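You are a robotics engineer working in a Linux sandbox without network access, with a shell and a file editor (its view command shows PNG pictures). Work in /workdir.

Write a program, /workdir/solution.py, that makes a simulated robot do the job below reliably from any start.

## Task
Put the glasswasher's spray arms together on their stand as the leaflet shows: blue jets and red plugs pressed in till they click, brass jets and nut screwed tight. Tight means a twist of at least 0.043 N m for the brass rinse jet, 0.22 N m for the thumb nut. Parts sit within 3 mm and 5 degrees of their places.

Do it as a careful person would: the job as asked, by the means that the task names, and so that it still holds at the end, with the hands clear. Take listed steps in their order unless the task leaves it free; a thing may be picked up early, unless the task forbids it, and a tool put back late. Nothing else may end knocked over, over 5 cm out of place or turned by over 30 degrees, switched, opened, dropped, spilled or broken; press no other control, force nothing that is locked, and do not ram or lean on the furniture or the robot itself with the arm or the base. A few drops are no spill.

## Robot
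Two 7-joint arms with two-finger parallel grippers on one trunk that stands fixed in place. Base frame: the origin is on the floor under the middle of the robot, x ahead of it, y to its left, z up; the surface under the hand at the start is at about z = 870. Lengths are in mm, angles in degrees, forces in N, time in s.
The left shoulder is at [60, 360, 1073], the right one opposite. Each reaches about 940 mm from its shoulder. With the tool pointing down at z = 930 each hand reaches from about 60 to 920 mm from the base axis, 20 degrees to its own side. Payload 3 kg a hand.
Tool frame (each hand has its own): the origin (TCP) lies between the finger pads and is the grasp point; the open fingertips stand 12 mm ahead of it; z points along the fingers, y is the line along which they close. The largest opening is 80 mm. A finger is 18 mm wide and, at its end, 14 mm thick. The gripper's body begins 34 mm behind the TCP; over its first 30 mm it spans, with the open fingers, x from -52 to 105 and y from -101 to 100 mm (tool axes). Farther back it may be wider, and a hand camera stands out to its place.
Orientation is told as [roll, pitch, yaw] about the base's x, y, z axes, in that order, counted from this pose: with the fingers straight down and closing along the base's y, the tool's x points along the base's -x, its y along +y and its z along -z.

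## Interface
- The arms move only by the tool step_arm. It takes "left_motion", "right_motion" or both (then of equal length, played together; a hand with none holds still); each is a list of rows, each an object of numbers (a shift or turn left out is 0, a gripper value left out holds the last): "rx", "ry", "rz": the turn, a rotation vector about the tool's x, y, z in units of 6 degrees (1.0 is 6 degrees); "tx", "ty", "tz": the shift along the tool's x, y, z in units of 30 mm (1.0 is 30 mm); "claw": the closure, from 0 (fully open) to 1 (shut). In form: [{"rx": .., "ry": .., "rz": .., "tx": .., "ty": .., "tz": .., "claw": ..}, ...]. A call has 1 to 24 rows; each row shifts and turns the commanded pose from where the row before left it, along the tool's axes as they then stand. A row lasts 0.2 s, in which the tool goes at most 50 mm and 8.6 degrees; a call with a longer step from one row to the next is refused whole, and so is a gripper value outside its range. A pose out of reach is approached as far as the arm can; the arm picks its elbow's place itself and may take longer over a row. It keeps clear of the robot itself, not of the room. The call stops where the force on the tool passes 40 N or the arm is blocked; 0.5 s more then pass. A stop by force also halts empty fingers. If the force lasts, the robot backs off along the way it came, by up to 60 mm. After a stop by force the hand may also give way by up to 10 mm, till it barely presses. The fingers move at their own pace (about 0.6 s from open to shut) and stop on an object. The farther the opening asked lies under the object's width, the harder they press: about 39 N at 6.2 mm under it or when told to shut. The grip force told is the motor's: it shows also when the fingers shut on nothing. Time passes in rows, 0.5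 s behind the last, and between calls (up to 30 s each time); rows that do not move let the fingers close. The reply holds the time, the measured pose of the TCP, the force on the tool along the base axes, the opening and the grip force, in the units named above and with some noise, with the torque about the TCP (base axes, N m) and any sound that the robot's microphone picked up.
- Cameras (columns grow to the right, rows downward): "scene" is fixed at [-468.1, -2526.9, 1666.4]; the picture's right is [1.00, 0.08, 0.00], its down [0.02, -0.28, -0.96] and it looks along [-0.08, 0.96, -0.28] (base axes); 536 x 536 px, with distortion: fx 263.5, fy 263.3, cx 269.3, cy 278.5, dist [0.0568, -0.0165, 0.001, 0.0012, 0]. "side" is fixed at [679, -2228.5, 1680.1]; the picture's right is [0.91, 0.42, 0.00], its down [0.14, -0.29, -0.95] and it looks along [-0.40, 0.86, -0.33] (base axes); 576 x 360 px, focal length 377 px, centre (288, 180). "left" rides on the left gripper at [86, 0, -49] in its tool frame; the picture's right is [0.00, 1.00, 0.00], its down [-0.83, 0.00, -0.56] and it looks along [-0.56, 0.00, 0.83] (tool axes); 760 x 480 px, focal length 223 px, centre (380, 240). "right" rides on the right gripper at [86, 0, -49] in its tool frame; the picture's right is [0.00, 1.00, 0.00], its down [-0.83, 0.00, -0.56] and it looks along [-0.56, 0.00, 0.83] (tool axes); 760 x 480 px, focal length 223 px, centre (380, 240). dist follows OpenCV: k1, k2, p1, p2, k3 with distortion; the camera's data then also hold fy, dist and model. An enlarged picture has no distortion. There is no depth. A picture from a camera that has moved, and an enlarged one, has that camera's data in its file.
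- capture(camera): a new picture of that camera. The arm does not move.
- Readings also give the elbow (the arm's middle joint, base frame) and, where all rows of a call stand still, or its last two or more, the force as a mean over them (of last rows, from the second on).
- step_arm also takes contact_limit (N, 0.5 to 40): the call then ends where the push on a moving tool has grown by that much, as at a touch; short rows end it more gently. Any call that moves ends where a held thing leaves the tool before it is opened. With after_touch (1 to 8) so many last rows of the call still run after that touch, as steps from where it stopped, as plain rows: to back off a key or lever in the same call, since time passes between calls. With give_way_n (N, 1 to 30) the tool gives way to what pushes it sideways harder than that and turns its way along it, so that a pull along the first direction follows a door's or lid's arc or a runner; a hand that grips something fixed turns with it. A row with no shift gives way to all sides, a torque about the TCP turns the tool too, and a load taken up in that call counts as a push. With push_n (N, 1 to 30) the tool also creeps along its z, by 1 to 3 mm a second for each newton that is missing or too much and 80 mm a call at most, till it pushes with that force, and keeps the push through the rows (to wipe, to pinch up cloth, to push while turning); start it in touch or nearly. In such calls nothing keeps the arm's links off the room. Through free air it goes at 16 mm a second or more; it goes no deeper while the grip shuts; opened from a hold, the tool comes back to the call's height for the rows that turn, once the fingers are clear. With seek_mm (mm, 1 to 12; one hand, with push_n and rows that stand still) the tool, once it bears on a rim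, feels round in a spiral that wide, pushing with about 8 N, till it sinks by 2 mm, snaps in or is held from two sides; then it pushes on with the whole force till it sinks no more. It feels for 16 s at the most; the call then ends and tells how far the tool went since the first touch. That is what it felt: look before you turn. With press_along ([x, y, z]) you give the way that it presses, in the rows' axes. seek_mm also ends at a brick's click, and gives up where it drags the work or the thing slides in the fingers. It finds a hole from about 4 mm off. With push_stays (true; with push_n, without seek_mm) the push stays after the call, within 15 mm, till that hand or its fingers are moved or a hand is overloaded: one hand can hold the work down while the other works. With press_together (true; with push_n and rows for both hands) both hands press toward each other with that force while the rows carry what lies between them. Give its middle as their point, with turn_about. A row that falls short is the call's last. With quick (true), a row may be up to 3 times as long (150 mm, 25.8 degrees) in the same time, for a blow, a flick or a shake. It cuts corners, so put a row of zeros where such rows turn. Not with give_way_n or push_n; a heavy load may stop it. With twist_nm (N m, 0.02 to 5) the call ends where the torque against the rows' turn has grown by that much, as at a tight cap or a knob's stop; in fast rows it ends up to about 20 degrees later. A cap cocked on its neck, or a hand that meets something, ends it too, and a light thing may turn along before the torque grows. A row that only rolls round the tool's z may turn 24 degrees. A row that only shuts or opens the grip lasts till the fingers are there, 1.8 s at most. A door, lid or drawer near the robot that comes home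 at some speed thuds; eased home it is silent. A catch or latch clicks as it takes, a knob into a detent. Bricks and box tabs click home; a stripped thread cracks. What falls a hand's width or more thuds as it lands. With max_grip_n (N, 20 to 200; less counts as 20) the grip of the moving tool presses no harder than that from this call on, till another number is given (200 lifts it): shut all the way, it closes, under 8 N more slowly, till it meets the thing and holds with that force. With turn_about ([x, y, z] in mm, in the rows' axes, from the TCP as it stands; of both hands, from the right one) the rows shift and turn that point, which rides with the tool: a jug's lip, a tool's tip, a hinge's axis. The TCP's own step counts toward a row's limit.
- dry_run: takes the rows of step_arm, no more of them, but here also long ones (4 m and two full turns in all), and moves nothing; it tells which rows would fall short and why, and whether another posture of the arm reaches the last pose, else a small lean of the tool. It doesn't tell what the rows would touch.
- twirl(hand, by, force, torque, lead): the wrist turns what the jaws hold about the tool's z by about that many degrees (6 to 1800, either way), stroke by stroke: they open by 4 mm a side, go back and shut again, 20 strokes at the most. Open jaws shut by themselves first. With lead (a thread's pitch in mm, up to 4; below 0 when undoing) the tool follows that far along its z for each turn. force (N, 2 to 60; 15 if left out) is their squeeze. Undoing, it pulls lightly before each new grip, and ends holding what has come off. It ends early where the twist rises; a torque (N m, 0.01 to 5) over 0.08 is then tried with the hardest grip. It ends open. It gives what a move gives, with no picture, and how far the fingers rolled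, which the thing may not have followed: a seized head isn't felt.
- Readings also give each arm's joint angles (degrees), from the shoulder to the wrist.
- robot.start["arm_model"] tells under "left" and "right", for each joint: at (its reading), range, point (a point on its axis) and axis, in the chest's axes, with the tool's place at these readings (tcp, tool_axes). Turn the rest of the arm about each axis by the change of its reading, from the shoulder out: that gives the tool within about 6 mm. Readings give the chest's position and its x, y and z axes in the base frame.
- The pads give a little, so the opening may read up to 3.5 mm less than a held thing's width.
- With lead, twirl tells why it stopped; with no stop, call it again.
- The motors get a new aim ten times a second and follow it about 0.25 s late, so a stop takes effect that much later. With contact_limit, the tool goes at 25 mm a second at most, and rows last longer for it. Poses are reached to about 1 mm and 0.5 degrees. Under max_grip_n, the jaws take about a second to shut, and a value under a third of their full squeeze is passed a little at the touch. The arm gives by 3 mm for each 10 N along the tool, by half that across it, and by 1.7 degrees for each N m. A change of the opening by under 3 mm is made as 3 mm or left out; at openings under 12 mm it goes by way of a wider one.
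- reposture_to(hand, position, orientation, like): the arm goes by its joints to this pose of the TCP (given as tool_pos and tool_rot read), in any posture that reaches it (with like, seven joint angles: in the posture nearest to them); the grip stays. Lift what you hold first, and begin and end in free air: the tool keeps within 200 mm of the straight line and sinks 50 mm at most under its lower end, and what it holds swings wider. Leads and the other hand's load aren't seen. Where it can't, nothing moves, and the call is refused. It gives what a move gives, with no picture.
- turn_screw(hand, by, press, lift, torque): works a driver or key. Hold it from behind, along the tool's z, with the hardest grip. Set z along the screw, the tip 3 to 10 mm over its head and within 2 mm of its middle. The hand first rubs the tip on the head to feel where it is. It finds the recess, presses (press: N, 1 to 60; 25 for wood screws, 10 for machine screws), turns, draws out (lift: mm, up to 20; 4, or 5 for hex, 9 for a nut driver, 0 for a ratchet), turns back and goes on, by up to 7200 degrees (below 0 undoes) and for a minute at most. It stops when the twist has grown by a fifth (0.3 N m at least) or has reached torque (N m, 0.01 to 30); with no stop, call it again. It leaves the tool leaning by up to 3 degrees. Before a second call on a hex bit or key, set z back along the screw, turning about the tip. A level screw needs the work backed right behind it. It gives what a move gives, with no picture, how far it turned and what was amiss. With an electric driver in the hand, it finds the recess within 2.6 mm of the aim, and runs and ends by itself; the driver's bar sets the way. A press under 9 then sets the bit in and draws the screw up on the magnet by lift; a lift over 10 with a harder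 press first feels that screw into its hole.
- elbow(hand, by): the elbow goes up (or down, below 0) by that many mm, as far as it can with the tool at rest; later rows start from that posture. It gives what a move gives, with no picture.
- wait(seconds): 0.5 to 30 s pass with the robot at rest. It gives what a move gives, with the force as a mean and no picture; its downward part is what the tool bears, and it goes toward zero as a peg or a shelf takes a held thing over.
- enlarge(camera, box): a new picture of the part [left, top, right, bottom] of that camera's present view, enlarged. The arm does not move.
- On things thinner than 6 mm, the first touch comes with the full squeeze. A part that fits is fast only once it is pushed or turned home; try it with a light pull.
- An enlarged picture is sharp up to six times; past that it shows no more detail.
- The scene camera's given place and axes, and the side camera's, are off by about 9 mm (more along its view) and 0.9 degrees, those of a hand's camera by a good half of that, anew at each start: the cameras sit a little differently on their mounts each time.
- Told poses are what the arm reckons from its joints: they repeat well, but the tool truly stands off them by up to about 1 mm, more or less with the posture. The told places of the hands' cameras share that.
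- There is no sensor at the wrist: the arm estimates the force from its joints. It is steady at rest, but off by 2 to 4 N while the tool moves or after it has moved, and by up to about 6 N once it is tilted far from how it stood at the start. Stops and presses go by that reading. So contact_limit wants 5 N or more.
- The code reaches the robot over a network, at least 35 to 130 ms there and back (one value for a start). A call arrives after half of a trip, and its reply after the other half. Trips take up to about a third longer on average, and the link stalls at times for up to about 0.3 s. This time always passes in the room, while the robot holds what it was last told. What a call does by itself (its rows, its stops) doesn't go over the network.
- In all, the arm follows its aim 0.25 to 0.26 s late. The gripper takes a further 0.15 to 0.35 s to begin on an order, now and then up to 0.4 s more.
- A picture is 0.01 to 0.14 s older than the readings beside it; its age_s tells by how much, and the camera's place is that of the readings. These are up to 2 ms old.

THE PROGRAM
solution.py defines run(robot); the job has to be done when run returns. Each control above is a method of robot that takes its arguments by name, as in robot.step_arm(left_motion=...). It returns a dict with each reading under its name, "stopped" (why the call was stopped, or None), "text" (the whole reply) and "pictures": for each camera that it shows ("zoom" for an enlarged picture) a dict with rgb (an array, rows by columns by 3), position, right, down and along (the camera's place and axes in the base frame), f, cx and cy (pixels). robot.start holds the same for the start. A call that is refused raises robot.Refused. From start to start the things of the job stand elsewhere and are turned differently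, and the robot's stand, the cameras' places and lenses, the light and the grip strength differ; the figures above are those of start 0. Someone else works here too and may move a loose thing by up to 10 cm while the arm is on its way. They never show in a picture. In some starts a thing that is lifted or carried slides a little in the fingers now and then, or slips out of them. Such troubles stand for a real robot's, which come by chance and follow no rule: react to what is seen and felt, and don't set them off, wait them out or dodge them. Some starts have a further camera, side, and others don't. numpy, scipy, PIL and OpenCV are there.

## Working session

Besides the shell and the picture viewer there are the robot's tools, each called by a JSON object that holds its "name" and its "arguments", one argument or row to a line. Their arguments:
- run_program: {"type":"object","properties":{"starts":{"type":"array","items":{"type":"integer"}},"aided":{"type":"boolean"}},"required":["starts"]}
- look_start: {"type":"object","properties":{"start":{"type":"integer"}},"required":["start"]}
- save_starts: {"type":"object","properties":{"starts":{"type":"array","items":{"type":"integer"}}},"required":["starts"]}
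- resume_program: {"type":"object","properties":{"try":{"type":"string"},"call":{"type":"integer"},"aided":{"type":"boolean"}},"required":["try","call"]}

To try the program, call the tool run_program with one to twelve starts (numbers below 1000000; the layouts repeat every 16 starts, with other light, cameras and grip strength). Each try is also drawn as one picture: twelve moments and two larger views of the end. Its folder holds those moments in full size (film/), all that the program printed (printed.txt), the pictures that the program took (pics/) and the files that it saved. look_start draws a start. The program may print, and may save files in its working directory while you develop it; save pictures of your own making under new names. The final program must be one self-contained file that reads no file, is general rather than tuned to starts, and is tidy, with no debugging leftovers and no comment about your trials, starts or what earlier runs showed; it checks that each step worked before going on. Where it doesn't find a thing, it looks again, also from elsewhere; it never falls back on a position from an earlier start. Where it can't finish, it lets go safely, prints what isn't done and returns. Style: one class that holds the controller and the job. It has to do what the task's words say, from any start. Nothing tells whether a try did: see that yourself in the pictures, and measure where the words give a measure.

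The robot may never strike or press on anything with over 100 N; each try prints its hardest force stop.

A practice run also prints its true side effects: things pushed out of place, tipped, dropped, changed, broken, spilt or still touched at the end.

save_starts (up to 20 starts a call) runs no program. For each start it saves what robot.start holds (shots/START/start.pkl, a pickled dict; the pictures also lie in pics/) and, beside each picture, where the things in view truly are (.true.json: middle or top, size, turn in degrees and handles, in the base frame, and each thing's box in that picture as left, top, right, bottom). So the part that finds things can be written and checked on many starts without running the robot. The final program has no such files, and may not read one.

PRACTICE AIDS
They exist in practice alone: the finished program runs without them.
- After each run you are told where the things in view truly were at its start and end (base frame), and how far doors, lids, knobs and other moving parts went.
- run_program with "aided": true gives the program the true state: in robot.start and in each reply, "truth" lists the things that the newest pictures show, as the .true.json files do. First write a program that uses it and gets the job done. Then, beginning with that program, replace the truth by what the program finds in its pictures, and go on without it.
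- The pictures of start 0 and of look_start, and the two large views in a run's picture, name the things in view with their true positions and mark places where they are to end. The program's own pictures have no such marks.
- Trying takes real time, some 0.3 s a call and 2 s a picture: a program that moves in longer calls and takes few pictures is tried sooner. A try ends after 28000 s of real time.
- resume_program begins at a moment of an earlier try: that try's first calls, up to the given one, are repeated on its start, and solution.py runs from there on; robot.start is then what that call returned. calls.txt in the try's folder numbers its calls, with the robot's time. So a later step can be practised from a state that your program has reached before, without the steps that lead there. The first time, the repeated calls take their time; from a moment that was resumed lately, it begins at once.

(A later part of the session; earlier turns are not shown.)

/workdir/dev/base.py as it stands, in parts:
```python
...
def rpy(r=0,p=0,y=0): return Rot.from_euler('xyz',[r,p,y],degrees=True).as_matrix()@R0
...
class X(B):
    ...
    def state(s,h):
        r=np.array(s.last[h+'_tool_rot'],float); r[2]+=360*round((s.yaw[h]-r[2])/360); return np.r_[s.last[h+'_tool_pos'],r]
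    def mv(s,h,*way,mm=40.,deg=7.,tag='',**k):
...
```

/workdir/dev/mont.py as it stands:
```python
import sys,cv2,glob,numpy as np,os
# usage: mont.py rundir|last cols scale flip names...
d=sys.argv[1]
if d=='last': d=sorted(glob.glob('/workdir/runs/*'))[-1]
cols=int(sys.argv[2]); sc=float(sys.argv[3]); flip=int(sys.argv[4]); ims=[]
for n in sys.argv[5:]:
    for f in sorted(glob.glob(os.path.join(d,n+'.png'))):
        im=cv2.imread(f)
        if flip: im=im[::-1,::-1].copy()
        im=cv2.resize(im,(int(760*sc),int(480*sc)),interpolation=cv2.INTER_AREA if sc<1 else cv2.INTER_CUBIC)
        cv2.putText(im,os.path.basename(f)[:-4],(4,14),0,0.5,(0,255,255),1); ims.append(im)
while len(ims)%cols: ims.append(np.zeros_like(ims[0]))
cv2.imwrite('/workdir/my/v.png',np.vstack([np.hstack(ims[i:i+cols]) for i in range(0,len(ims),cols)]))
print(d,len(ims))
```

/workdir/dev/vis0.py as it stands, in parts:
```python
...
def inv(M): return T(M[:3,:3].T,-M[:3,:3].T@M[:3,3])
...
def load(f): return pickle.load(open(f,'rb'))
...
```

View /workdir/my/v.png

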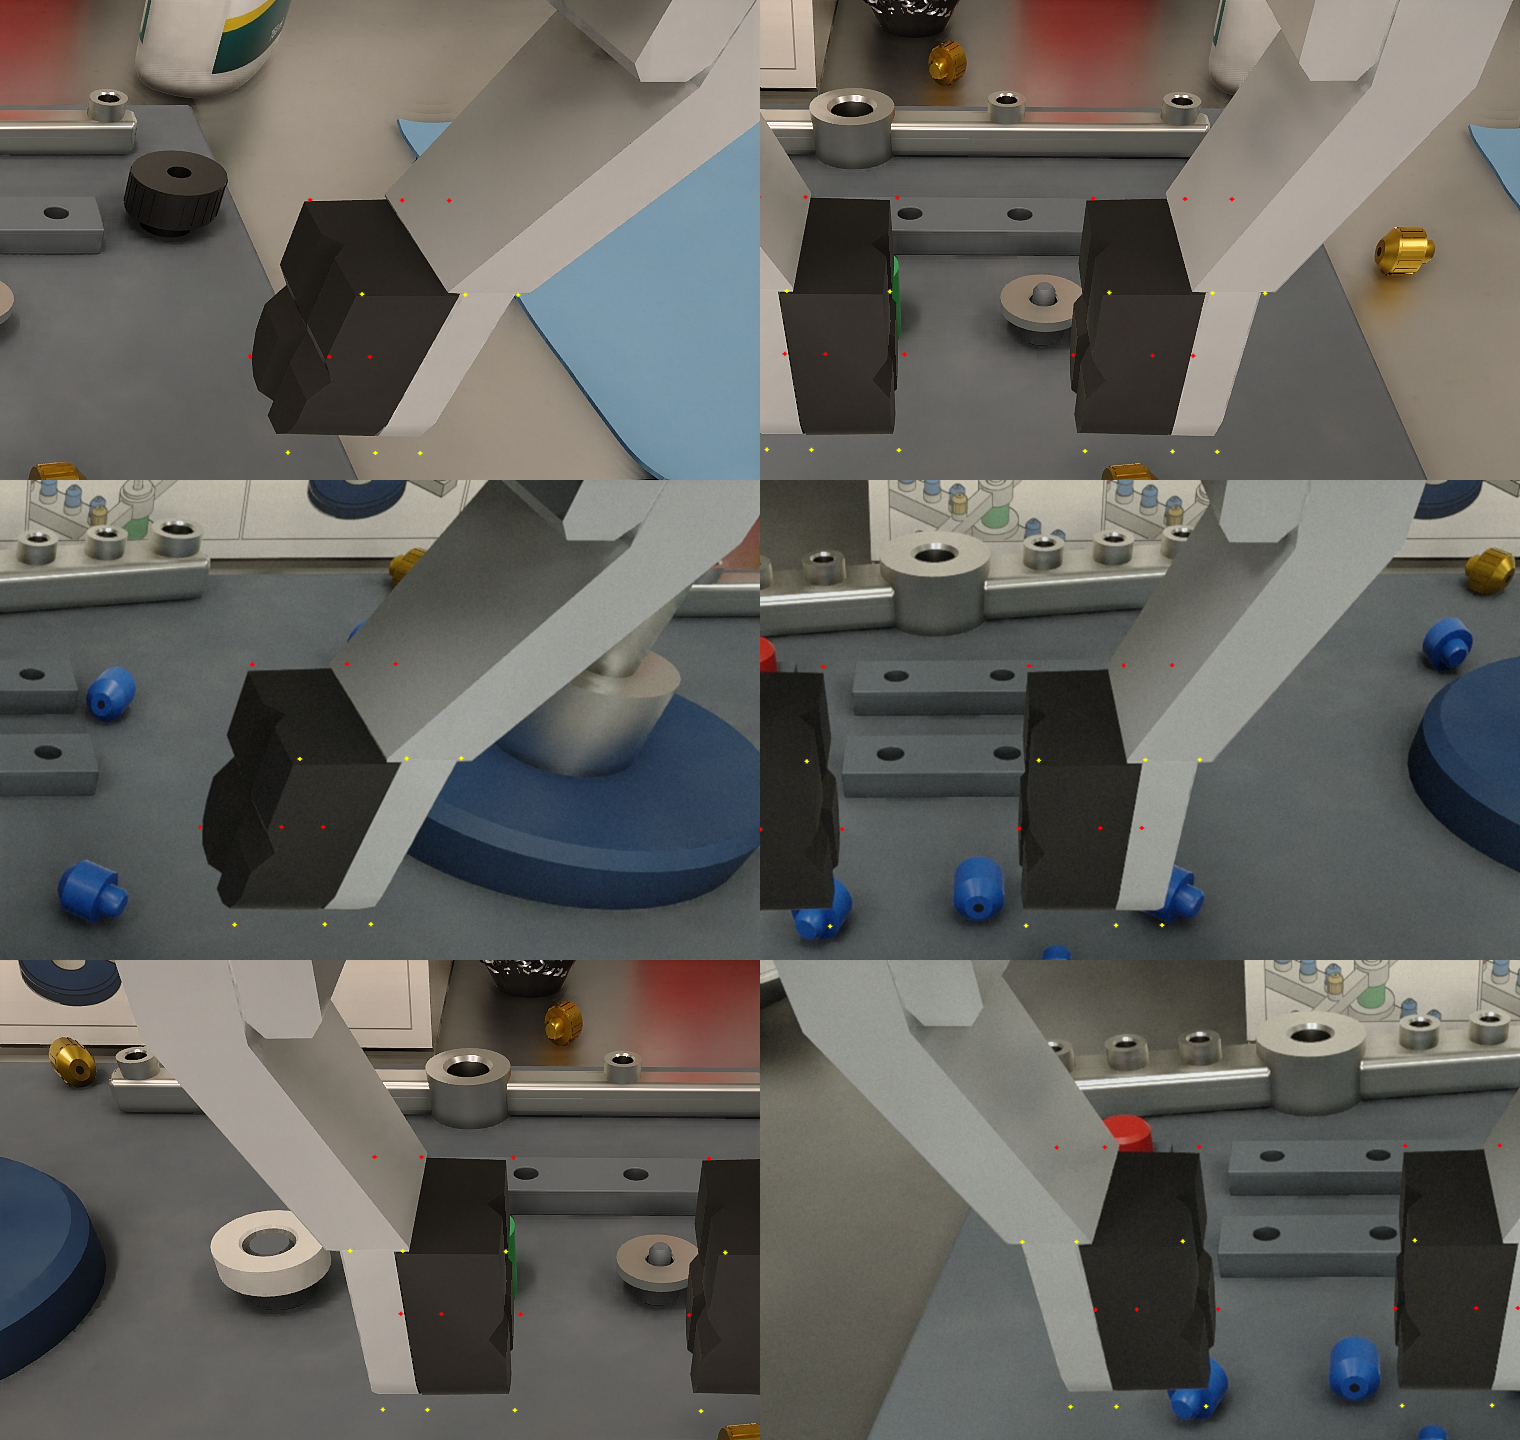

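```bash
cd /workdir; python dev/mont.py runs/007_start0 2 1 1 p0 p1 p2; ls runs/016_start0/pics | head -20; tail -5 runs/016_start0/calls.txt; python - <<'E'
import pickle,json,glob,numpy as np
p=pickle.load(open('runs/016_start0/p1.pkl','rb'))
print({k:v for k,v in p.items() if k!='rgb'})
s=pickle.load(open('shots/0/start.pkl','rb'))
print({k:v for k,v in s['pictures']['left'].items() if k!='rgb'})
print(s['arm_model']['left'])
print([k for k in s])
E
df -h /workdir | tail -1; free -g | head -2
```

```text
runs/007_start0 4
219_zoom.json
219_zoom.png
223_zoom.json
223_zoom.png
229_zoom.json
229_zoom.png
234_zoom.json
234_zoom.png
244_zoom.json
244_zoom.png
281_zoom.json
281_zoom.png
232 432.8 s twirl
233 448.7 s twirl
234 501.4 s twirl
235 518.0 s twirl
236 518.1 s enlarge
{'position': array([ 529.7,  151.2, 1023.8]), 'right': array([0.3439, 0.9391, 0.0019]), 'down': array([ 0.7757, -0.2852,  0.563 ]), 'along': array([ 0.5292, -0.192 , -0.8265]), 'f': 666.3, 'cx': 389.0, 'cy': 27.6, 'age_s': 0.041, 'tool': (array([610.6, 121.4, 975.1]), array([[-0.93909282,  0.34365188,  0.00283861],
       [ 0.34365917,  0.93909062,  0.00267826],
       [-0.00174533,  0.00349065, -0.99999238]])), 'width': 19.4, 'joints': [41.8, 15.6, -19.3, 113.9, 6.3, 51.5, -0.8], 'hand': 'left'}
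{'position': array([ 518.7,  180.7, 1260.6]), 'right': array([ 2.e-03,  1.e+00, -6.e-04]), 'down': array([ 0.8274, -0.0013,  0.5616]), 'along': array([ 0.5616, -0.0015, -0.8274]), 'f': 222.7, 'cx': 380.0, 'cy': 240.0, 'age_s': 0.027}
{'at': [13.85, 2.1, 4.55, 95.2, -0.18, 82.71, 18.39], 'range': [[-164.0, 164.0], [-99.0, 99.0], [-164.0, 164.0], [6.0, 174.0], [-164.0, 164.0], [-33.0, 179.0], [-209.0, 119.0]], 'point': [[60.0, 360.0, 0.0], [60.0, 360.0, 0.0], [71.2, 357.2, 315.8], [149.5, 331.2, 312.8], [520.9, 207.8, 345.9], [520.9, 207.8, 345.9], [604.4, 180.1, 238.8]], 'axis': [[0.0, 0.0, -1.0], [0.2393, 0.9709, 0.0], [-0.0356, 0.0088, -0.9993], [0.3155, 0.9489, -0.0029], [-0.9411, 0.3133, 0.127], [0.3158, 0.9488, 0.0001], [0.0, -0.0001, 1.0]], 'slides': [False, False, False, False, False, False, False], 'tcp': [604.4, 180.1, 138.8], 'tool_axes': [[-1.0, 0.0004, 0.0], [0.0004, 1.0, 0.0001], [0.0, 0.0001, -1.0]]}
['stopped', 'text', 'time_s', 'left_tool_pos', 'left_tool_rot', 'left_force', 'left_wrist_torque', 'left_gripper_width', 'left_finger_force', 'left_joint angles', 'left_elbow', 'right_tool_pos', 'right_tool_rot', 'right_force', 'right_wrist_torque', 'right_gripper_width', 'right_finger_force', 'right_joint angles', 'right_elbow', 'chest position', 'chest axes', 'pictures', 'arm_model']
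/dev/vda        252G  2.0G   80G   3% /
               total        used        free      shared  buff/cache   available
Mem:               3           0           3           0           0           3
```

View /workdir/my/v.png

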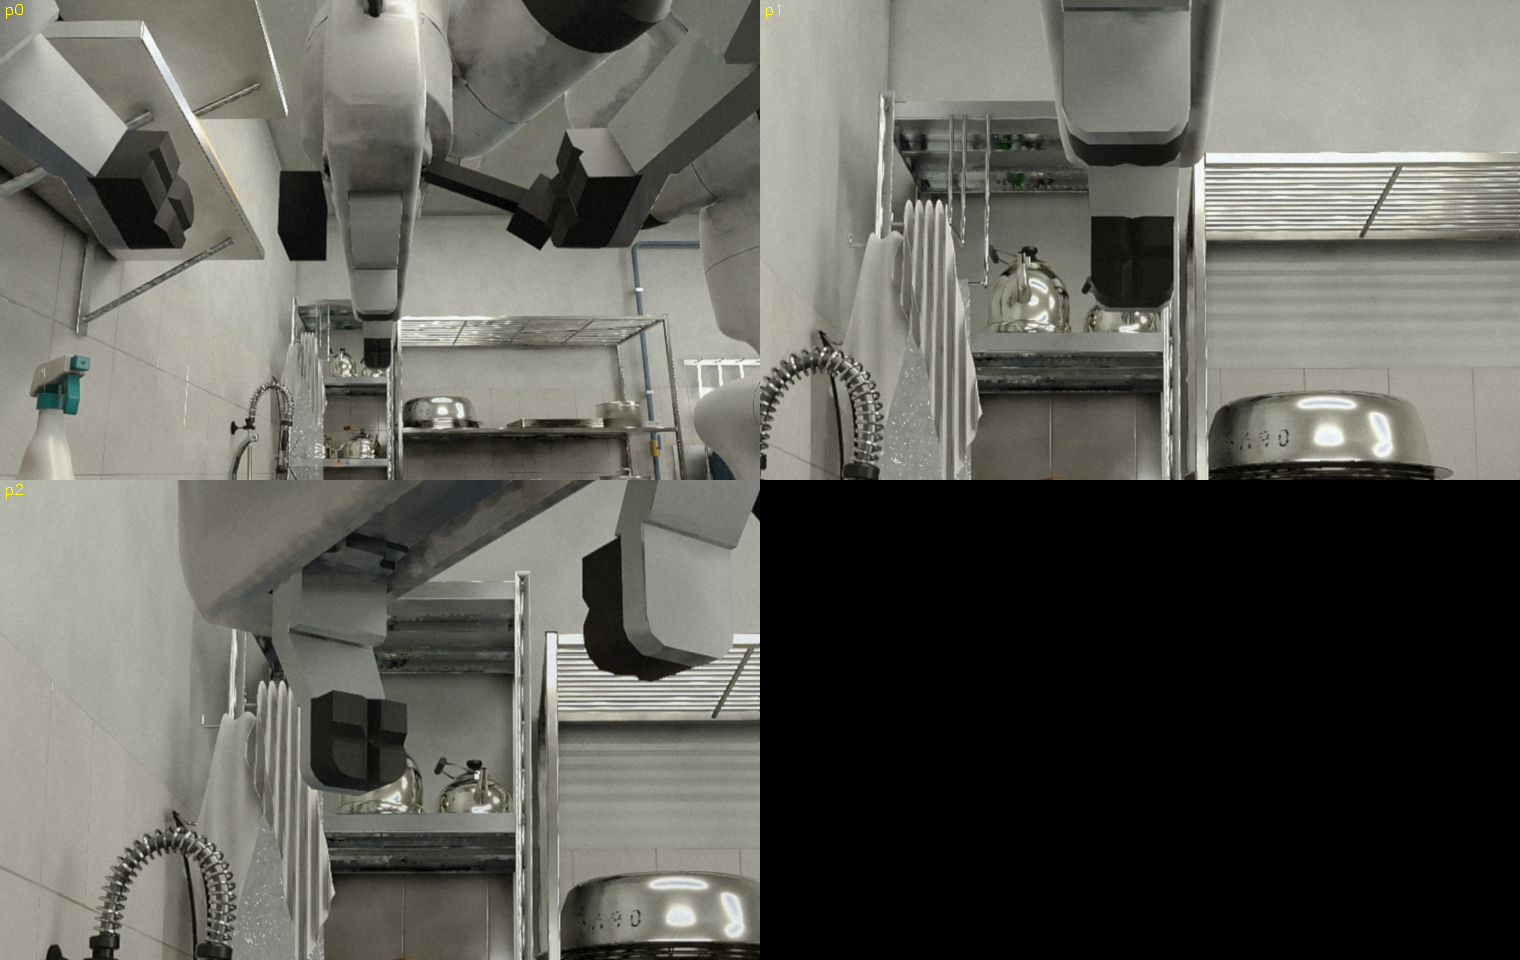

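```bash
cd /workdir; cat > dev/truth.py <<'E'
import json,glob,numpy as np
def things(n):
    out=[]
    for f in sorted(glob.glob(f'/workdir/shots/{n}/pics/*.true.json')):
        d=json.load(open(f)); d=d if isinstance(d,list) else d.get('things',d)
        for t in d:
            if not any(o['name']==t['name'] and np.linalg.norm(np.subtract(o['centre'],t['centre']))<3 for o in out): out.append(t)
    return out
if __name__=='__main__':
    import cv2
    ims=[]
    for n in range(16):
        T=things(n); ring=[t for t in T if 'ring' in t['name']]
        S=np.array(ring[0]['centre'][:2])+[-5,125]
        im=np.full((400,900,3),230,np.uint8); P=lambda x,y:(int(420-y),int(280-x))
        cv2.rectangle(im,P(-90,-360),P(190,345),(150,150,150),-1); cv2.circle(im,P(0,0),65,(120,60,30),-1)
        for x,a,b in((65,-300,-150),(10,150,260),(65,150,260),(10,285,315),(65,285,315)): cv2.rectangle(im,P(x-11,a),P(x+11,b),(110,110,110),-1)
        col={'push':(255,0,0),'bras':(0,160,220),'flus':(0,0,255),'thru':(255,255,255),'spac':(0,160,0),'spin':(200,200,200),'thum':(0,0,0)}
        cnt={}
        for t in T:
            x,y=np.array(t['centre'][:2])-S; a=np.radians(t['yaw']); k=t['name'][:4]; cnt[k]=cnt.get(k,0)+1
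            if 'arm' in t['name']:
                d=np.array([np.cos(a),np.sin(a)])*t['size'][0]/2; cv2.line(im,P(x-d[0],y-d[1]),P(x+d[0],y+d[1]),(190,190,190),28 if k=='wide' else 16)
        for t in T:
            x,y=np.array(t['centre'][:2])-S; k=t['name'][:4]
            if k in col:
                cv2.circle(im,P(x,y),int(t['size'][0]/2),col[k],-1)
                if t['tilt'] not in(0,90) or (t['tilt']==0 and k in('push','bras')) or (t['tilt']==90 and k not in('push','bras')): cv2.putText(im,str(t['tilt']),P(x,y-10),0,.6,(0,0,0),2)
            elif 'arm' not in t['name']: print(n,t)
        cv2.putText(im,f'{n} S={S}',(5,20),0,.7,(0,0,0),2); ims.append(cv2.resize(im,None,fx=.55,fy=.55,interpolation=cv2.INTER_AREA)); print(n,S,cnt)
    cv2.imwrite('/workdir/my/v.png',np.vstack([np.hstack(ims[i:i+4]) for i in range(0,16,4)]))
E
python dev/truth.py
```

```text
0 [705.  25.] {'thru': 1, 'wide': 1, 'spac': 1, 'narr': 1, 'spin': 1, 'push': 6, 'flus': 2, 'bras': 3}
1 [655. -75.] {'thru': 1, 'wide': 1, 'spac': 1, 'narr': 1, 'spin': 1, 'push': 6, 'flus': 2, 'bras': 3}
2 [655. -25.] {'thru': 1, 'wide': 1, 'spac': 1, 'narr': 1, 'spin': 1, 'push': 6, 'flus': 2, 'bras': 3}
3 [705. -75.] {'thru': 1, 'wide': 1, 'spac': 1, 'narr': 1, 'spin': 1, 'push': 6, 'flus': 2, 'bras': 3}
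4 [705. -25.] {'thru': 1, 'wide': 1, 'spac': 1, 'narr': 1, 'spin': 1, 'push': 6, 'flus': 2, 'bras': 3}
5 [705.  25.] {'thru': 1, 'wide': 1, 'spac': 1, 'narr': 1, 'spin': 1, 'push': 6, 'flus': 2, 'bras': 3}
6 [605. 125.] {'thru': 1, 'wide': 1, 'spac': 1, 'narr': 1, 'spin': 1, 'push': 6, 'flus': 2, 'bras': 3}
7 [ 655. -125.] {'thru': 1, 'wide': 1, 'spac': 1, 'narr': 1, 'spin': 1, 'push': 6, 'flus': 2, 'bras': 3}
8 [ 705. -125.] {'thru': 1, 'wide': 1, 'spac': 1, 'narr': 1, 'spin': 1, 'push': 6, 'flus': 2, 'bras': 3}
9 [605. -25.] {'thru': 1, 'wide': 1, 'spac': 1, 'narr': 1, 'spin': 1, 'push': 6, 'flus': 2, 'bras': 3}
10 [705. -75.] {'thru': 1, 'wide': 1, 'spac': 1, 'narr': 1, 'spin': 1, 'push': 6, 'flus': 2, 'bras': 3}
11 [655. -75.] {'thru': 1, 'wide': 1, 'spac': 1, 'narr': 1, 'spin': 1, 'push': 6, 'flus': 2, 'bras': 3}
12 [605.  25.] {'thru': 1, 'wide': 1, 'spac': 1, 'narr': 1, 'spin': 1, 'push': 6, 'flus': 2, 'bras': 3}
13 [605.  25.] {'thru': 1, 'wide': 1, 'spac': 1, 'narr': 1, 'spin': 1, 'push': 6, 'flus': 2, 'bras': 3}
14 [ 605. -125.] {'thru': 1, 'wide': 1, 'spac': 1, 'narr': 1, 'spin': 1, 'push': 6, 'flus': 2, 'bras': 3}
15 [ 705. -125.] {'thru': 1, 'wide': 1, 'spac': 1, 'narr': 1, 'spin': 1, 'push': 6, 'flus': 2, 'bras': 3}
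```

View /workdir/my/v.png

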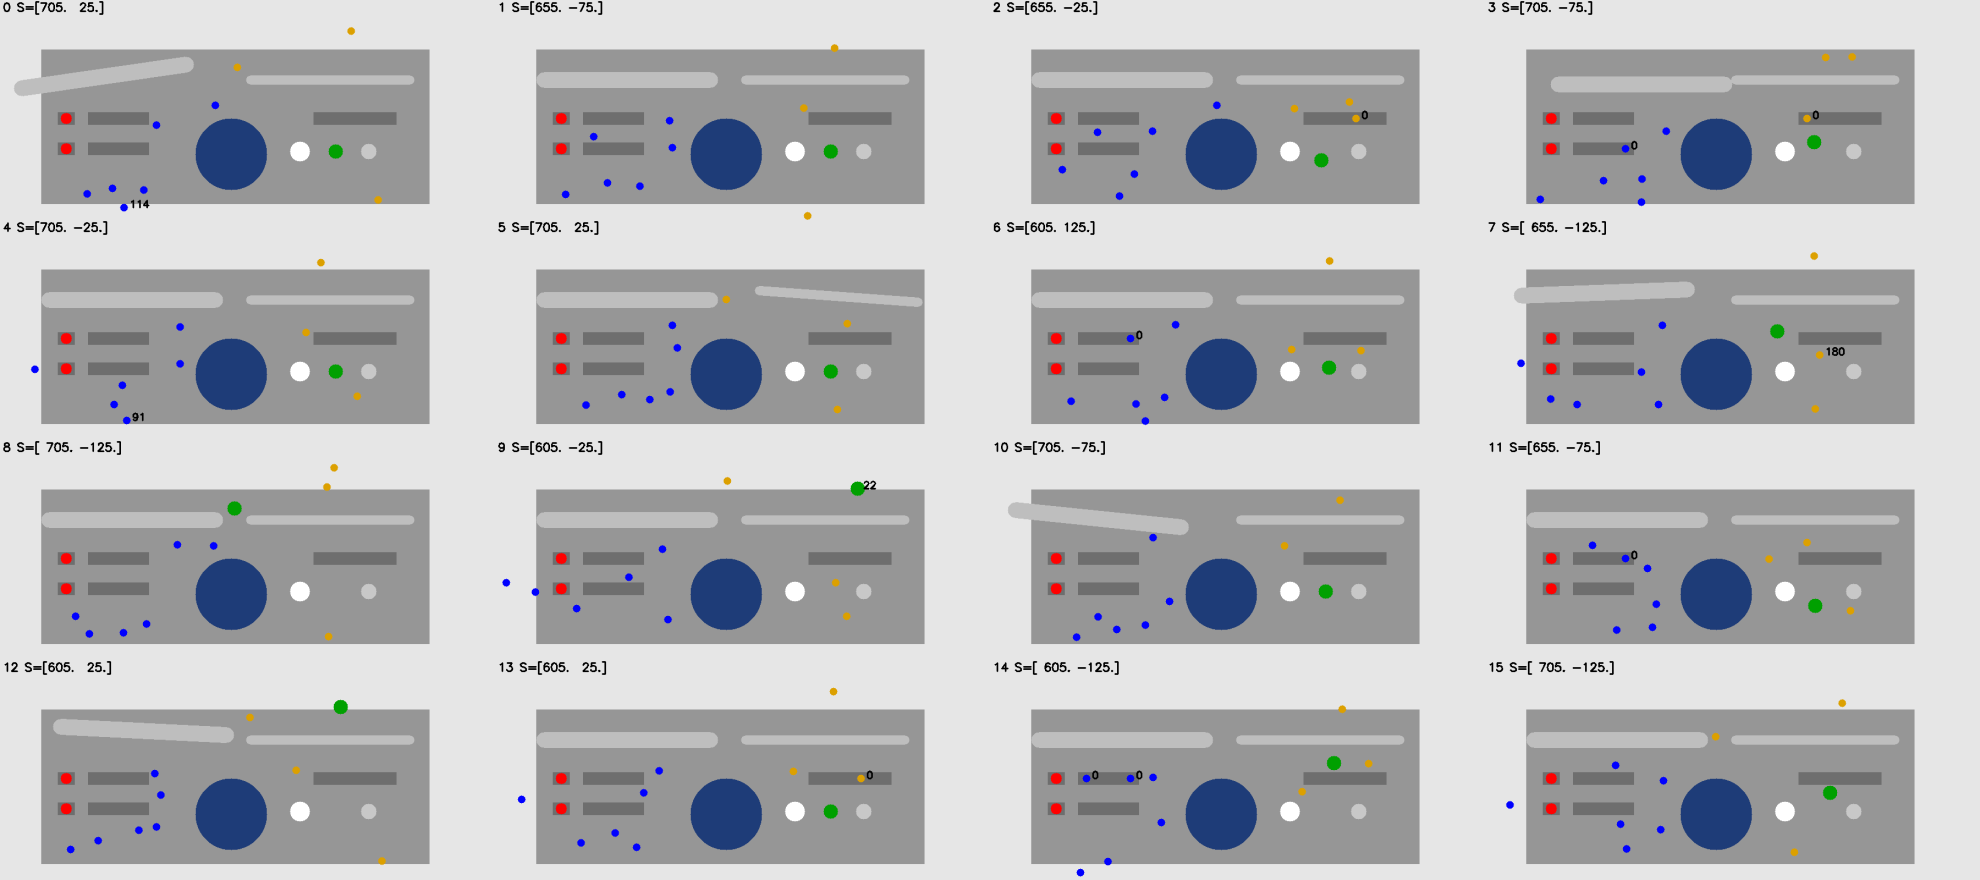

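```bash
mkdir -p /workdir/src; cd /workdir/src; cat > a_geometry.py <<'E'
"""Assemble the glasswasher's spray arms on their stand, in the order of the leaflet.

The hand cameras find the parts by fitting models of them to the edges in the pictures. Grips and
paths are planned on a height map of the bench, and each step is checked before the next one.

Lengths are in mm and angles in degrees. The jaws always close level, so a hand's pose is
(x, y, z, pitch, yaw). A body is a record of a model and its 4 x 4 frame.
"""
from types import SimpleNamespace as Record

import cv2
import numpy as np
from numpy.linalg import inv, norm
from scipy.spatial.transform import Rotation


# ---------------------------------------------------------------- geometry

def rigid(x=0, y=0, z=0, rx=0, ry=0, rz=0):
    """Frames made of a shift and a rotation vector. The arguments may be arrays."""
    values = np.stack(np.broadcast_arrays(x, y, z, rx, ry, rz), -1).astype(float)
    flat = values.reshape(-1, 6)
    frames = np.tile(np.eye(4), (len(flat), 1, 1))
    frames[:, :3, :3] = Rotation.from_rotvec(flat[:, 3:], degrees=True).as_matrix()
    frames[:, :3, 3] = flat[:, :3]
    return frames.reshape(values.shape[:-1] + (4, 4))


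def rotate(frames, vectors):
    return vectors @ np.swapaxes(frames[..., :3, :3], -1, -2)


def carry(frames, points):
    return rotate(frames, points) + frames[..., None, :3, 3]


def unit(vectors):
    return vectors / (norm(vectors, axis=-1, keepdims=True) + 1e-9)


def dot(a, b):
    return (a * b).sum(-1)


def wrap(angle, period=360):
    return (angle + period / 2) % period - period / 2


def heading(vectors):
    return np.degrees(np.arctan2(vectors[..., 1], vectors[..., 0]))


def tilt(frame):
    """The angle between a frame's z and the vertical."""
    return np.degrees(np.arccos(np.clip(frame[2, 2], -1, 1)))


def span(low, high, step):
    return np.linspace(low, high, max(2, int(np.ceil((high - low) / step)) + 1))


def around(reach, step):
    return np.arange(-round(reach / step), round(reach / step) + 1) * step


def grid(*axes):
    """All combinations of the given values, one row for each axis."""
    return np.array(np.meshgrid(*axes, indexing='ij'), float).reshape(len(axes), -1)


def perimeter(polygon, step):
    corners = np.array(polygon, float)
    return np.vstack([np.linspace(a, b, int(norm(b - a) / step) + 1, endpoint=False)
                      for a, b in zip(corners, np.roll(corners, -1, 0))])


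def thin(rows, most):
    return rows[np.linspace(0, len(rows) - 1, min(most, len(rows))).astype(int)]


def tool_frame(poses):
    x, y, z, pitch, yaw = np.moveaxis(np.asarray(poses, float), -1, 0)
    return rigid(x, y, z, rz=yaw) @ rigid(ry=pitch + 180)


def raised(pose, height):
    return pose + np.array([0, 0, height, 0, 0])


# ---------------------------------------------------------------- models

def circles(profile, step):
    """Points and tangents of the circles about z that pass through the given (r, z)."""
    r, z, angle = np.array([(r, z, angle) for r, z in profile for angle in np.linspace(
        0, 2 * np.pi, int(2 * np.pi * r / step) + 1, endpoint=False)]).T
    return np.c_[r * np.cos(angle), r * np.sin(angle), z, -np.sin(angle), np.cos(angle), 0 * z]


def lathe(profile, x=0, faint=()):
    """A turned solid. Its (r, z) profile runs anticlockwise; faint corners show no edge."""
    profile = np.array(profile, float)
    radius, bottom, top = profile[:, 0].max(), profile[:, 1].min(), profile[:, 1].max()
    section = np.zeros((int((top - bottom + 2) * 10), int((radius + 1) * 10)), np.uint8)
    cv2.fillPoly(section, [np.rint((profile - [0, bottom - 1]) * 10).astype(np.int32)], 1)
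    spacing = np.sqrt(radius) / 2.5
    flanks = [(r0 + (r1 - r0) * t, z0 + (z1 - z0) * t, (r1 - r0) / (z1 - z0))
              for (r0, z0), (r1, z1) in zip(profile, profile[1:]) if z1 > z0
              for t in span(0.15, 0.85, spacing / (z1 - z0))]
    rims = circles([corner for i, corner in enumerate(profile) if corner[0] and i not in faint], spacing)
    return Record(at=np.array([x, 0, 0.0]), radius=radius, bottom=bottom, top=top,
                  section=cv2.erode(section, np.ones((5, 5), np.uint8)) > 0,
                  rims=rims + [x, 0, 0, 0, 0, 0], flanks=np.array(flanks),
                  surface=circles(perimeter(profile, 0.7), 0.7)[:, :3] + [x, 0, 0])


def model(lathes=(), blocks=(), lines=(), **traits):
    """A thing made of turned solids, blocks (two corners) and drawn lines (two ends)."""
    faces = [grid(span(low[0], high[0], 0.7), span(low[1], high[1], 0.7), [low[2], high[2]]).T
             for low, high in blocks if lathes]
    marks = [np.r_[a + t * (b - a), unit(b - a)] for a, b in np.array(lines, float) for t in span(0, 1, 0.1)]
    return Record(lathes=lathes, blocks=np.array(blocks, float), lines=np.reshape(marks, (-1, 6)),
                  surface=np.vstack([np.empty((0, 3))] + [s.surface for s in lathes] + faces), **traits)


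def body(shape, frame):
    return Record(model=shape, frame=frame)


def sockets(profile, radii):
    return [lathe(profile, side * radius, faint=(0, 1)) for radius in radii for side in (1, -1)]


def hub(bore, chamfer, radius, height):
    return lathe([(bore, 0), (radius, 0), (radius, height), (chamfer, height),
                  (bore, height + bore - chamfer)], faint=(0,))


# A colour is a range of hue (shifted by 30 degrees, so that red does not wrap), saturation and value.
# band: the heights between which a part is gripped. stem: how far it reaches into its socket.
# seat: the height of its origin over the board when it is in place.
STAND = model([lathe([(0, 0), (65, 0), (65, 12.8), (61, 16.9), (0, 16.9)]),
               lathe([(0, 16.9), (22, 16.9), (20, 40), (0, 40)]),
               lathe([(0, 40), (8, 40), (8, 107.5), (6.6, 109.4), (3.9, 109.4), (3.9, 125), (2.8, 127.4),
                      (0, 127.4)], faint=(1, 4))],
              name='stand', colour=((220, 0.35, 0), (275, 1, 9)), band=(5, 12), radius=65, top=127.4)
RING = model([hub(8.5, 9.5, 18, 8)], name='white ring', count=1,
             colour=((0, 0, 1.4), (360, 0.35, 9)), band=(0, 8), radius=18, stem=0, seat=40)
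WIDE_ARM = model([hub(8.3, 9.9, 22.9, 22.2)]
                 + sockets([(4.3, 16), (8.5, 16), (8.5, 23.2), (5.3, 23.2), (4.3, 22.3)], (45.5, 75.5, 105.5))
                 + sockets([(6.7, 16), (11, 16), (11, 23.2), (7.6, 23.2), (6.7, 22.3)], (136,)),
                 [((-151, -14, 0), (-20, 14, 16)), ((20, -14, 0), (151, 14, 16))],
                 name='wide arm', count=1, colour=None, band=(0, 22.2), radius=22.9, stem=0, seat=48)
BLUE_JET = model([lathe([(0, -6), (3.2, -6), (4.1, -4.9), (4.1, 0), (7.5, 0), (7.5, 10), (4, 13.5), (0, 13.5)])],
                 name='blue jet', count=6, colour=((225, 0.55, 0.3), (275, 1, 9)), band=(0, 10), radius=7.5,
                 stem=6, arm=WIDE_ARM, radii=(45.5, 75.5, 105.5), rim=23.2)
PLUG = model([lathe([(0, -6), (5.6, -6), (6.5, -4.9), (6.5, 0), (10.5, 0), (10.5, 8.8), (9, 10.4), (0, 10.4)])],
             name='red plug', count=2, colour=((10, 0.55, 0.3), (45, 1, 9)), band=(0, 8.8), radius=10.5,
             stem=6, arm=WIDE_ARM, radii=(136,), rim=23.2)
SLEEVE = model([hub(8.5, 9.5, 13.5, 22)], name='green sleeve', count=1,
               colour=((125, 0.4, 0.2), (195, 1, 9)), band=(0, 22), radius=13.5, stem=0, seat=70.2)
NARROW_ARM = model([hub(8.5, 10, 17, 16)]
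                   + sockets([(4.35, 12), (7.5, 12), (7.5, 18.7), (5, 18.7), (4.35, 18)], (62, 132)),
                   [((-145, -8, 0), (-15, 8, 12)), ((15, -8, 0), (145, 8, 12))],
                   name='narrow arm', count=1, colour=None, band=(0, 16), radius=17, stem=0, seat=92.2)
BRASS_JET = model([lathe([(0, -5.5), (3, -5.5), (4, -4.3), (4, 0), (7.5, 0), (7.5, 10), (4, 13.5), (0, 13.5)])],
                  name='brass jet', count=4, colour=((52, 0.5, 0.15), (90, 1, 9)), band=(0, 10), radius=7.5,
                  stem=5.5, arm=NARROW_ARM, radii=(62, 132), rim=18.7)
WASHER = model([lathe([(4.5, 0), (14, 0), (14, 3), (4.5, 3)], faint=(0,))], name='washer', count=1,
               colour=None, band=(0, 3), radius=14, stem=0, seat=109.4)
NUT = model([lathe([(4.35, 0), (10.5, 0), (10.5, 6), (17, 6), (17, 18), (4.35, 18)])], name='thumb nut',
            count=1, colour=((0, 0, 0), (360, 0.5, 0.6)), band=(6, 18), radius=17, stem=0, seat=112.4)
LEAFLET_ORDER = (RING, WIDE_ARM, BLUE_JET, PLUG, SLEEVE, NARROW_ARM, BRASS_JET, WASHER, NUT)
ARMS = (WIDE_ARM, NARROW_ARM)
E
cat > b_vision.py <<'E'


# ---------------------------------------------------------------- pictures
# In this section frames are given in the camera's axes.

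def project(view, points):
    return points[..., :2] / np.maximum(points[..., 2:], 1) * view.focal + view.centre


def sample(image, pixels):
    """The nearest pixels' values; outside the picture, those of its border."""
    column = np.clip(pixels[..., 0] + 0.5, 0, image.shape[1] - 1).astype(int)
    row = np.clip(pixels[..., 1] + 0.5, 0, image.shape[0] - 1).astype(int)
    return image[row, column]


def in_sight(view, points, others):
    """Tell which points lie in the picture and are hidden by none of the other bodies."""
    pixels = project(view, points)
    seen = (points[:, 2] > 20) & ((pixels > 3) & (pixels < np.array(view.soft.shape[1::-1]) - 4)).all(1)
    for other in others:
        back = inv(other.frame)
        index = np.flatnonzero(seen)
        start = carry(back, points[index])
        way, length = unit(back[:3, 3] - start), norm(points[index], axis=1)
        for corners in other.model.blocks:
            hits = (corners[:, None] - start) / (way + 1e-12)
            enter, leave = hits.min(0).max(1), hits.max(0).min(1)
            seen[index[np.minimum(leave, length) > np.maximum(enter, 0) + 0.5]] = False
        for solid in other.model.lathes:
            size = np.hypot(solid.radius, (solid.top - solid.bottom) / 2)
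            offset = solid.at + [0, 0, (solid.top + solid.bottom) / 2] - start
            along = dot(offset, way)
            near = (dot(offset, offset) - along ** 2 < size ** 2) & (along > -size) & (along < length)
            steps = np.maximum(along[near, None] + np.linspace(-size, size, 48), 0)
            x, y, z = np.moveaxis(start[near, None] + way[near, None] * steps[..., None] - solid.at, -1, 0)
            inside = sample(solid.section, np.stack([np.hypot(x, y), z - solid.bottom + 1], -1) * 10)
            seen[index[near][inside.any(1)]] = False
    return seen


def outline(view, shape, frame, others, most=400):
    """The visible edges of a model, as rows of a point and a tangent in the model's own axes."""
    edges = [shape.lines]
    for solid in shape.lathes:
        eye = inv(frame)[:3, 3] - solid.at
        r, z, slope = solid.flanks.T
        cosine = (r + slope * (eye[2] - z)) / (np.hypot(eye[0], eye[1]) + 1e-6)
        edges.append(solid.rims)
        for side in (1, -1):
            angle = np.arctan2(eye[1], eye[0]) + side * np.arccos(np.clip(cosine, -1, 1))
            c, s = np.cos(angle), np.sin(angle)
            edges.append(np.c_[r * c + solid.at[0], r * s, z, slope * c, slope * s, np.ones_like(z)][abs(cosine) < 1])
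    edges = np.vstack(edges)
    edges = thin(edges[in_sight(view, carry(frame, edges[:, :3]), [])], 2 * most)
    return thin(edges[in_sight(view, carry(frame, edges[:, :3]), [body(shape, frame), *others])], most)


def image_edges(view, edges, frames):
    """Where the edges fall in the picture, and their directions there."""
    points, tangents = carry(frames, edges[:, :3]), rotate(frames, edges[:, 3:])
    return project(view, points), unit(tangents[..., :2] * points[..., 2:] - points[..., :2] * tangents[..., 2:])


def edge_field(view, blur):
    """The direction of the picture's edges at this scale, as a doubled angle of length 0 to 1."""
    blur = 2 ** (round(2 * np.log2(max(blur, 0.7))) / 2)
    if blur not in view.fields:
        smooth = cv2.GaussianBlur(view.soft, (0, 0), 0.6 * blur)
        dx, dy = (cv2.Sobel(smooth, -1, *axis, scale=1 / 8) for axis in ((1, 0), (0, 1)))
        xx, yy, xy = ((a * b).sum(2) for a, b in ((dx, dx), (dy, dy), (dx, dy)))
        field = np.dstack([yy - xx, -2 * xy]) / (xx + yy + 25 / (1 + 0.36 * blur ** 2))[..., None]
        field = cv2.GaussianBlur(field, (0, 0), 0.6 * blur)
        field[[0, -1]] = field[:, [0, -1]] = 0
        view.fields[blur] = field
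    return view.fields[blur]


def agreement(view, edges, frames, blur):
    """How well the picture's edges follow a model's in each of the frames: 1 at best."""
    pixels, ways = image_edges(view, edges, frames)
    field, (c, s) = sample(edge_field(view, blur), pixels), np.moveaxis(ways, -1, 0)
    return (field[..., 0] * (c * c - s * s) + field[..., 1] * 2 * c * s).sum(-1) / max(len(edges), 12)


def colour_mask(view, shape):
    low, high = shape.colour
    return cv2.inRange(view.hsv, low, high) > 0


def nearest_edges(view, pixels, normals, window):
    """Search along the normals for the picture's edges; give their places and their strength."""
    offsets = around(window + 1, 0.5)
    across = np.c_[-normals[:, 1], normals[:, 0]]
    profile = 0
    for side in (-1.5, 0, 1.5):
        spots = (pixels + side * across)[:, None] + normals[:, None] * offsets[:, None]
        profile += cv2.remap(view.soft, spots.astype(np.float32), None, cv2.INTER_LINEAR,
                             borderMode=cv2.BORDER_REPLICATE) / 3
    slope = norm(profile[:, 2:] - profile[:, :-2], axis=2)
    before, middle, after, offsets = slope[:, :-2], slope[:, 1:-1], slope[:, 2:], offsets[2:-2]
    peaks = middle * ((middle > before) & (middle >= after))
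    best = np.arange(len(pixels)), np.argmax(peaks * np.exp(-1.5 * (offsets / window) ** 2), 1)
    a, b, c = before[best], middle[best], after[best]
    offset = offsets[best[1]] + 0.5 * np.clip((a - c) / (2 * (a - 2 * b + c) - 1e-6), -0.5, 0.5)
    return pixels + normals * offset[:, None], np.clip((peaks[best] - 3) / 10, 0, 1)


def sighting(view, shape, place, others):
    """A model in a picture. place gives its frame from the values that are to be found."""
    return Record(view=view, model=shape, place=place, others=others)


def edges_of(seen, values, most=400):
    return outline(seen.view, seen.model, seen.place(values), seen.others, most)


def pixels_per_mm(seen, edges, values):
    return seen.view.focal / np.median(carry(seen.place(values), edges[:, :3])[:, 2])


def best_of(seen, guess, trials, tolerance):
    """Of the trial values (columns) near a guess, those that agree best with the picture."""
    edges = edges_of(seen, guess, 100)
    if not len(edges):
        return guess
    blur = tolerance * pixels_per_mm(seen, edges, guess)
    return trials[:, agreement(seen.view, edges, seen.place(trials), blur).argmax()]


def fit(sightings, guess, spread, start=None, windows=(7, 5, 3.5, 2.5)):
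    """The values that lay the models' edges on the pictures', held to the guess within spread."""
    guess = np.array(guess, float)
    values = guess if start is None else start
    stiffness = 4 / np.array(spread, float) ** 2
    nudges = np.c_[np.zeros(len(guess)), 0.01 * np.eye(len(guess))]
    for window in windows:
        matches = []
        for seen in sightings:
            edges = edges_of(seen, values)
            if len(edges):
                pixels, ways = image_edges(seen.view, edges, seen.place(values))
                normals = ways[:, ::-1] * [1, -1]
                matches.append((seen, edges[:, :3], normals, *nearest_edges(seen.view, pixels, normals, window)))
        for _ in range(3):
            curvature, gradient = np.diag(stiffness), stiffness * (values - guess)
            for seen, points, normals, targets, strength in matches:
                pixels = project(seen.view, carry(seen.place(values[:, None] + nudges), points))
                errors = dot(pixels - targets, normals)
                slopes = (errors[1:] - errors[0]) / 0.01
                weighted = slopes * strength / (1 + (3 * errors[0] / window) ** 2)
                curvature, gradient = curvature + weighted @ slopes.T, gradient + weighted @ errors[0]
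            values = values - np.linalg.solve(curvature, gradient)
    return values


def quality(seen, values):
    """The share of a model's visible edges that the picture shows at their place."""
    edges = edges_of(seen, values)
    return agreement(seen.view, edges, seen.place(values), 0.15 * pixels_per_mm(seen, edges, values)) if len(edges) else 0
E
cat > /workdir/dev/lib.py <<'E'
import sys,pickle,glob,time,json
sys.path.insert(0,'/workdir/dev')
for f in ('a_geometry','b_vision'): exec(compile(open(f'/workdir/src/{f}.py').read(),f'/workdir/src/{f}.py','exec'))
np.set_printoptions(precision=2, suppress=True, linewidth=170)
def tile(ims,cols,sc=1,name='/workdir/my/v.png',flip=True):
    ims=[cv2.resize(np.ascontiguousarray(i[::-1,::-1] if flip else i),None,fx=sc,fy=sc,interpolation=cv2.INTER_AREA) for i in ims]
    while len(ims)%cols: ims.append(0*ims[0])
    cv2.imwrite(name,np.vstack([np.hstack(ims[i:i+cols]) for i in range(0,len(ims),cols)]))
def dots(im,uv,col=(0,255,255),r=10):
    for a in uv:
        if abs(a).max()<5000: cv2.circle(im,tuple(np.round(a*16).astype(int)),r,col,-1,cv2.LINE_AA,4)
    return im
E
cd /workdir; cat > dev/t4.py <<'E'
from lib import *
import truth
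A=34.17
MOUNT=rigid(86,0,-49,ry=-A)@rigid(rz=90)
print(MOUNT)
rows={}
for n in range(16):
    s=pickle.load(open(f'/workdir/shots/{n}/start.pkl','rb')); T=truth.things(n)
    S=np.array([t for t in T if 'ring' in t['name']][0]['centre'][:2])+[-5,125]
    for h in('left','right'):
        p=s['pictures'][h]; C=np.eye(4); C[:3,:4]=np.array([p['right'],p['down'],p['along'],p['position']]).T
        v=Record(focal=p['f'],centre=np.array([p['cx'],p['cy']])-.5)
        P=grid(S[0]+span(-85,185,8),S[1]+span(-350,340,8),[878]).T; uv=project(v,carry(inv(C),P)); ok=(uv>0).all(1)&(uv<[760,480]).all(1)
        b=np.median(sample(p['rgb'],uv[ok]),0); m=np.median(p['rgb'].reshape(-1,3),0)
        print(n,h,b,m,b/m)
E
python dev/t4.py
```

```text
[[  0.    -0.83  -0.56  86.  ]
 [  1.     0.     0.     0.  ]
 [  0.    -0.56   0.83 -49.  ]
 [  0.     0.     0.     1.  ]]
0 left [65. 68. 66.] [107. 106.  99.] [0.61 0.64 0.67]
0 right [86. 84. 81.] [128. 122. 109.] [0.67 0.69 0.74]
1 left [64.  74.5 85. ] [116. 122. 123.] [0.55 0.61 0.69]
1 right [53. 60. 67.] [109. 116. 116.] [0.49 0.52 0.58]
2 left [58. 60. 60.] [107. 104.  98.] [0.54 0.58 0.61]
2 right [65. 66. 63.] [137. 132. 122.] [0.47 0.5  0.52]
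3 left [52. 60. 70.] [94. 99. 99.] [0.55 0.61 0.71]
3 right [64. 74. 84.] [90. 96. 99.] [0.71 0.77 0.85]
4 left [71. 77. 87.] [130. 129. 129.] [0.55 0.6  0.67]
4 right [85. 89. 96.] [119. 119. 117.] [0.71 0.75 0.82]
5 left [59. 67. 76.] [117. 120. 122.] [0.5  0.56 0.62]
5 right [52. 58. 68.] [105. 108. 112.] [0.5  0.54 0.61]
6 left [61. 61. 57.] [113. 106.  94.] [0.54 0.58 0.61]
6 right [62. 62. 58.] [110. 107.  99.] [0.56 0.58 0.59]
7 left [75. 84. 94.] [130. 131. 133.] [0.58 0.64 0.71]
7 right [63. 69. 79.] [113. 116. 119.] [0.56 0.59 0.66]
8 left [57. 68. 85.] [117. 127. 137.] [0.49 0.54 0.62]
8 right [55. 64. 78.] [118. 124. 132.] [0.47 0.52 0.59]
9 left [61. 69. 77.] [115. 117. 119.] [0.53 0.59 0.65]
9 right [59. 68. 76.] [117. 121. 126.] [0.5  0.56 0.6 ]
10 left [37. 41. 45.] [88. 88. 85.] [0.42 0.47 0.53]
10 right [44. 46. 48.] [94. 92. 87.] [0.47 0.5  0.55]
11 left [73. 78. 83.] [121. 121. 115.] [0.6  0.64 0.72]
11 right [79. 87. 92.] [137. 141. 140.] [0.58 0.62 0.66]
12 left [ 95. 100. 101.] [130. 128. 123.] [0.73 0.78 0.82]
12 right [68. 72. 72.] [119. 119. 116.] [0.57 0.61 0.62]
13 left [70. 78. 86.] [118. 122. 123.] [0.59 0.64 0.7 ]
13 right [60. 64. 67.] [101. 104. 103.] [0.59 0.62 0.65]
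14 left [66. 71. 70.] [132. 131. 121.] [0.5  0.54 0.58]
14 right [54. 59. 62.] [112. 115. 114.] [0.48 0.51 0.54]
15 left [77. 83. 90.] [110. 111. 110.] [0.7  0.75 0.82]
15 right [70. 74. 79.] [126. 128. 124.] [0.56 0.58 0.64]
```

```bash
cd /workdir; cat runs/010_start0/printed.txt | cut -c1-220 | tail -22; cat > dev/e7.py <<'E'
def run(robot):
    b=X(robot); log=[]
    def rec(h,t):
        log.append((h,b.state(h),np.array(t),b.last[h+'_joint angles'],b.last[h+'_elbow'],b.last['time_s']))
    import builtins
    quiet=lambda *a,**k: None
    pr=builtins.print; builtins.print=quiet
    b.mv('right',[380,-420,1150,0,0,0])
    for h,s in(('left',1),('right',-1)):
        for x,y in (((470,150),(640,220),(820,250),(520,-80)) if s==1 else ((640,220),)):
            for pitch,yaws in ((50,(-60,-100,-140,-180,-215,-140,-60,0,45,90)),(-40,(60,0,-45,-90,-135,-180,-90))):
                for yaw in yaws:
                    t=[x,y*s,1075,0,pitch,yaw*s]
                    R=rpy(0,pitch,yaw*s); A=np.array(t[:3])-207*R[:,2]; d=A-[60,360*s,1073]; a=d@R[:,2]; bb=np.sqrt(d@d-a*a)
                    if np.hypot(a,bb-88)>705: continue
                    b.mv(h,t); rec(h,t)
        b.mv(h,[380,420*s,1150,0,0,0])
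    builtins.print=pr
    b.mv('left',[560,150,1060,0,0,0]); b.mv('right',[560,-200,1230,0,-70,90])
    b.z('right',[500,170,1250],1.5,'w0')
    b.mv('left',[560,150,1060,0,0,90]); b.mv('right',[780,-100,1250,0,-70,135]); b.z('right',[500,170,1250],1.5,'w1')
    b.mv('right',[560,-300,1230,0,-70,90]); b.mv('right',[560,-150,1060,0,0,0]) if 0 else None
    pickle.dump(log,open('log.pkl','wb'))
E
cat dev/base.py dev/e7.py > solution.py
```

```text
 mv left [ 704.34   26.29 1030.8    -0.2   -15.2   -56.7 ] err [-0.04  0.21  0.1   0.    0.    0.  ] F [-0.3, 1.2, -0.6] w 45.6 None {'time_s': 58.6}
   truth wide wash arm [705.0, 25.0, 1023.0] -89.0 1 [1010.0, 1036.0]
 mv left [704.34  26.29 975.8   -0.2  -15.2  -56.7 ] err [ 0.16 -0.29  0.3   0.    0.    0.  ] F [-1.3, -0.4, -1.9] w 45.6 None {'time_s': 61.6}
grip left 58 -> 57.8 0.0 [0.0, -1.1, -0.3] None
{'time_s': 62.9}
   truth wide wash arm [705.0, 25.0, 937.0] -89.0 0 [926.0, 949.0]
 mv left [ 704.34   26.29 1075.8    -0.2   -15.3   -56.7 ] err [-0.24  0.11 -0.4   0.    0.1   0.  ] F [-1.5, 0.3, 1.8] w 57.8 None {'time_s': 64.5}
   truth wide wash arm [705.0, 25.0, 937.0] -89.0 0 [926.0, 949.0]
grip left 24 -> 23.8 0.1 [-1.4, 0.3, 1.9] None
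 mv left [ 637.8   241.    972.94    0.     50.   -181.4 ] err [-0.2  -0.5   1.26  0.   -0.1   0.1 ] F [1.5, 0.7, 1.9] w 23.8 None {'time_s': 73.1}
 mv left [ 637.8   241.    912.94    0.     49.9  -181.3 ] err [-0.3   0.7  -0.84  0.    0.    0.  ] F [0.6, -1.5, 0.5] w 23.8 None {'time_s': 74.3}
 mv left [ 637.8   241.    892.94    0.     49.9  -181.3 ] err [ 0.6  -0.4   0.26  0.    0.    0.  ] F [1.8, -0.6, 0.0] w 23.8 None {'time_s': 75.9}
grip left 5 -> 13.8 32.2 [1.8, -0.6, -0.1] None
 mv left [ 637.8   241.    992.94    0.     49.9  -181.3 ] err [-0.8   0.3   0.26  0.    0.    0.  ] F [-0.7, 0.6, -0.5] w 13.8 None {'time_s': 78.8}
   truth push-in jet [642.0, 241.0, 988.0] -91.0 90 [978.0, 998.0]
   truth push-in jet [631.0, 282.0, 886.0] -110.0 90 [875.0, 896.0]
   truth push-in jet [755.0, 156.0, 886.0] -122.0 90 [875.0, 896.0]
   truth push-in jet [635.0, 188.0, 886.0] 141.0 90 [875.0, 896.0]
   truth push-in jet [608.0, 220.0, 879.0] -159.0 114 [867.0, 891.0]
   truth push-in jet [794.0, 48.0, 886.0] -87.0 90 [875.0, 896.0]
 mv left [ 660.  170. 1030.    0.  -40.  -55.] err [ 0.3 -0.5 -0.4  0.1 -0.2 -0.3] F [1.1, -1.6, -1.5] w 13.8 None {'time_s': 84.4}
   truth wide wash arm [705.0, 25.0, 937.0] -89.0 0 [926.0, 949.0]
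```

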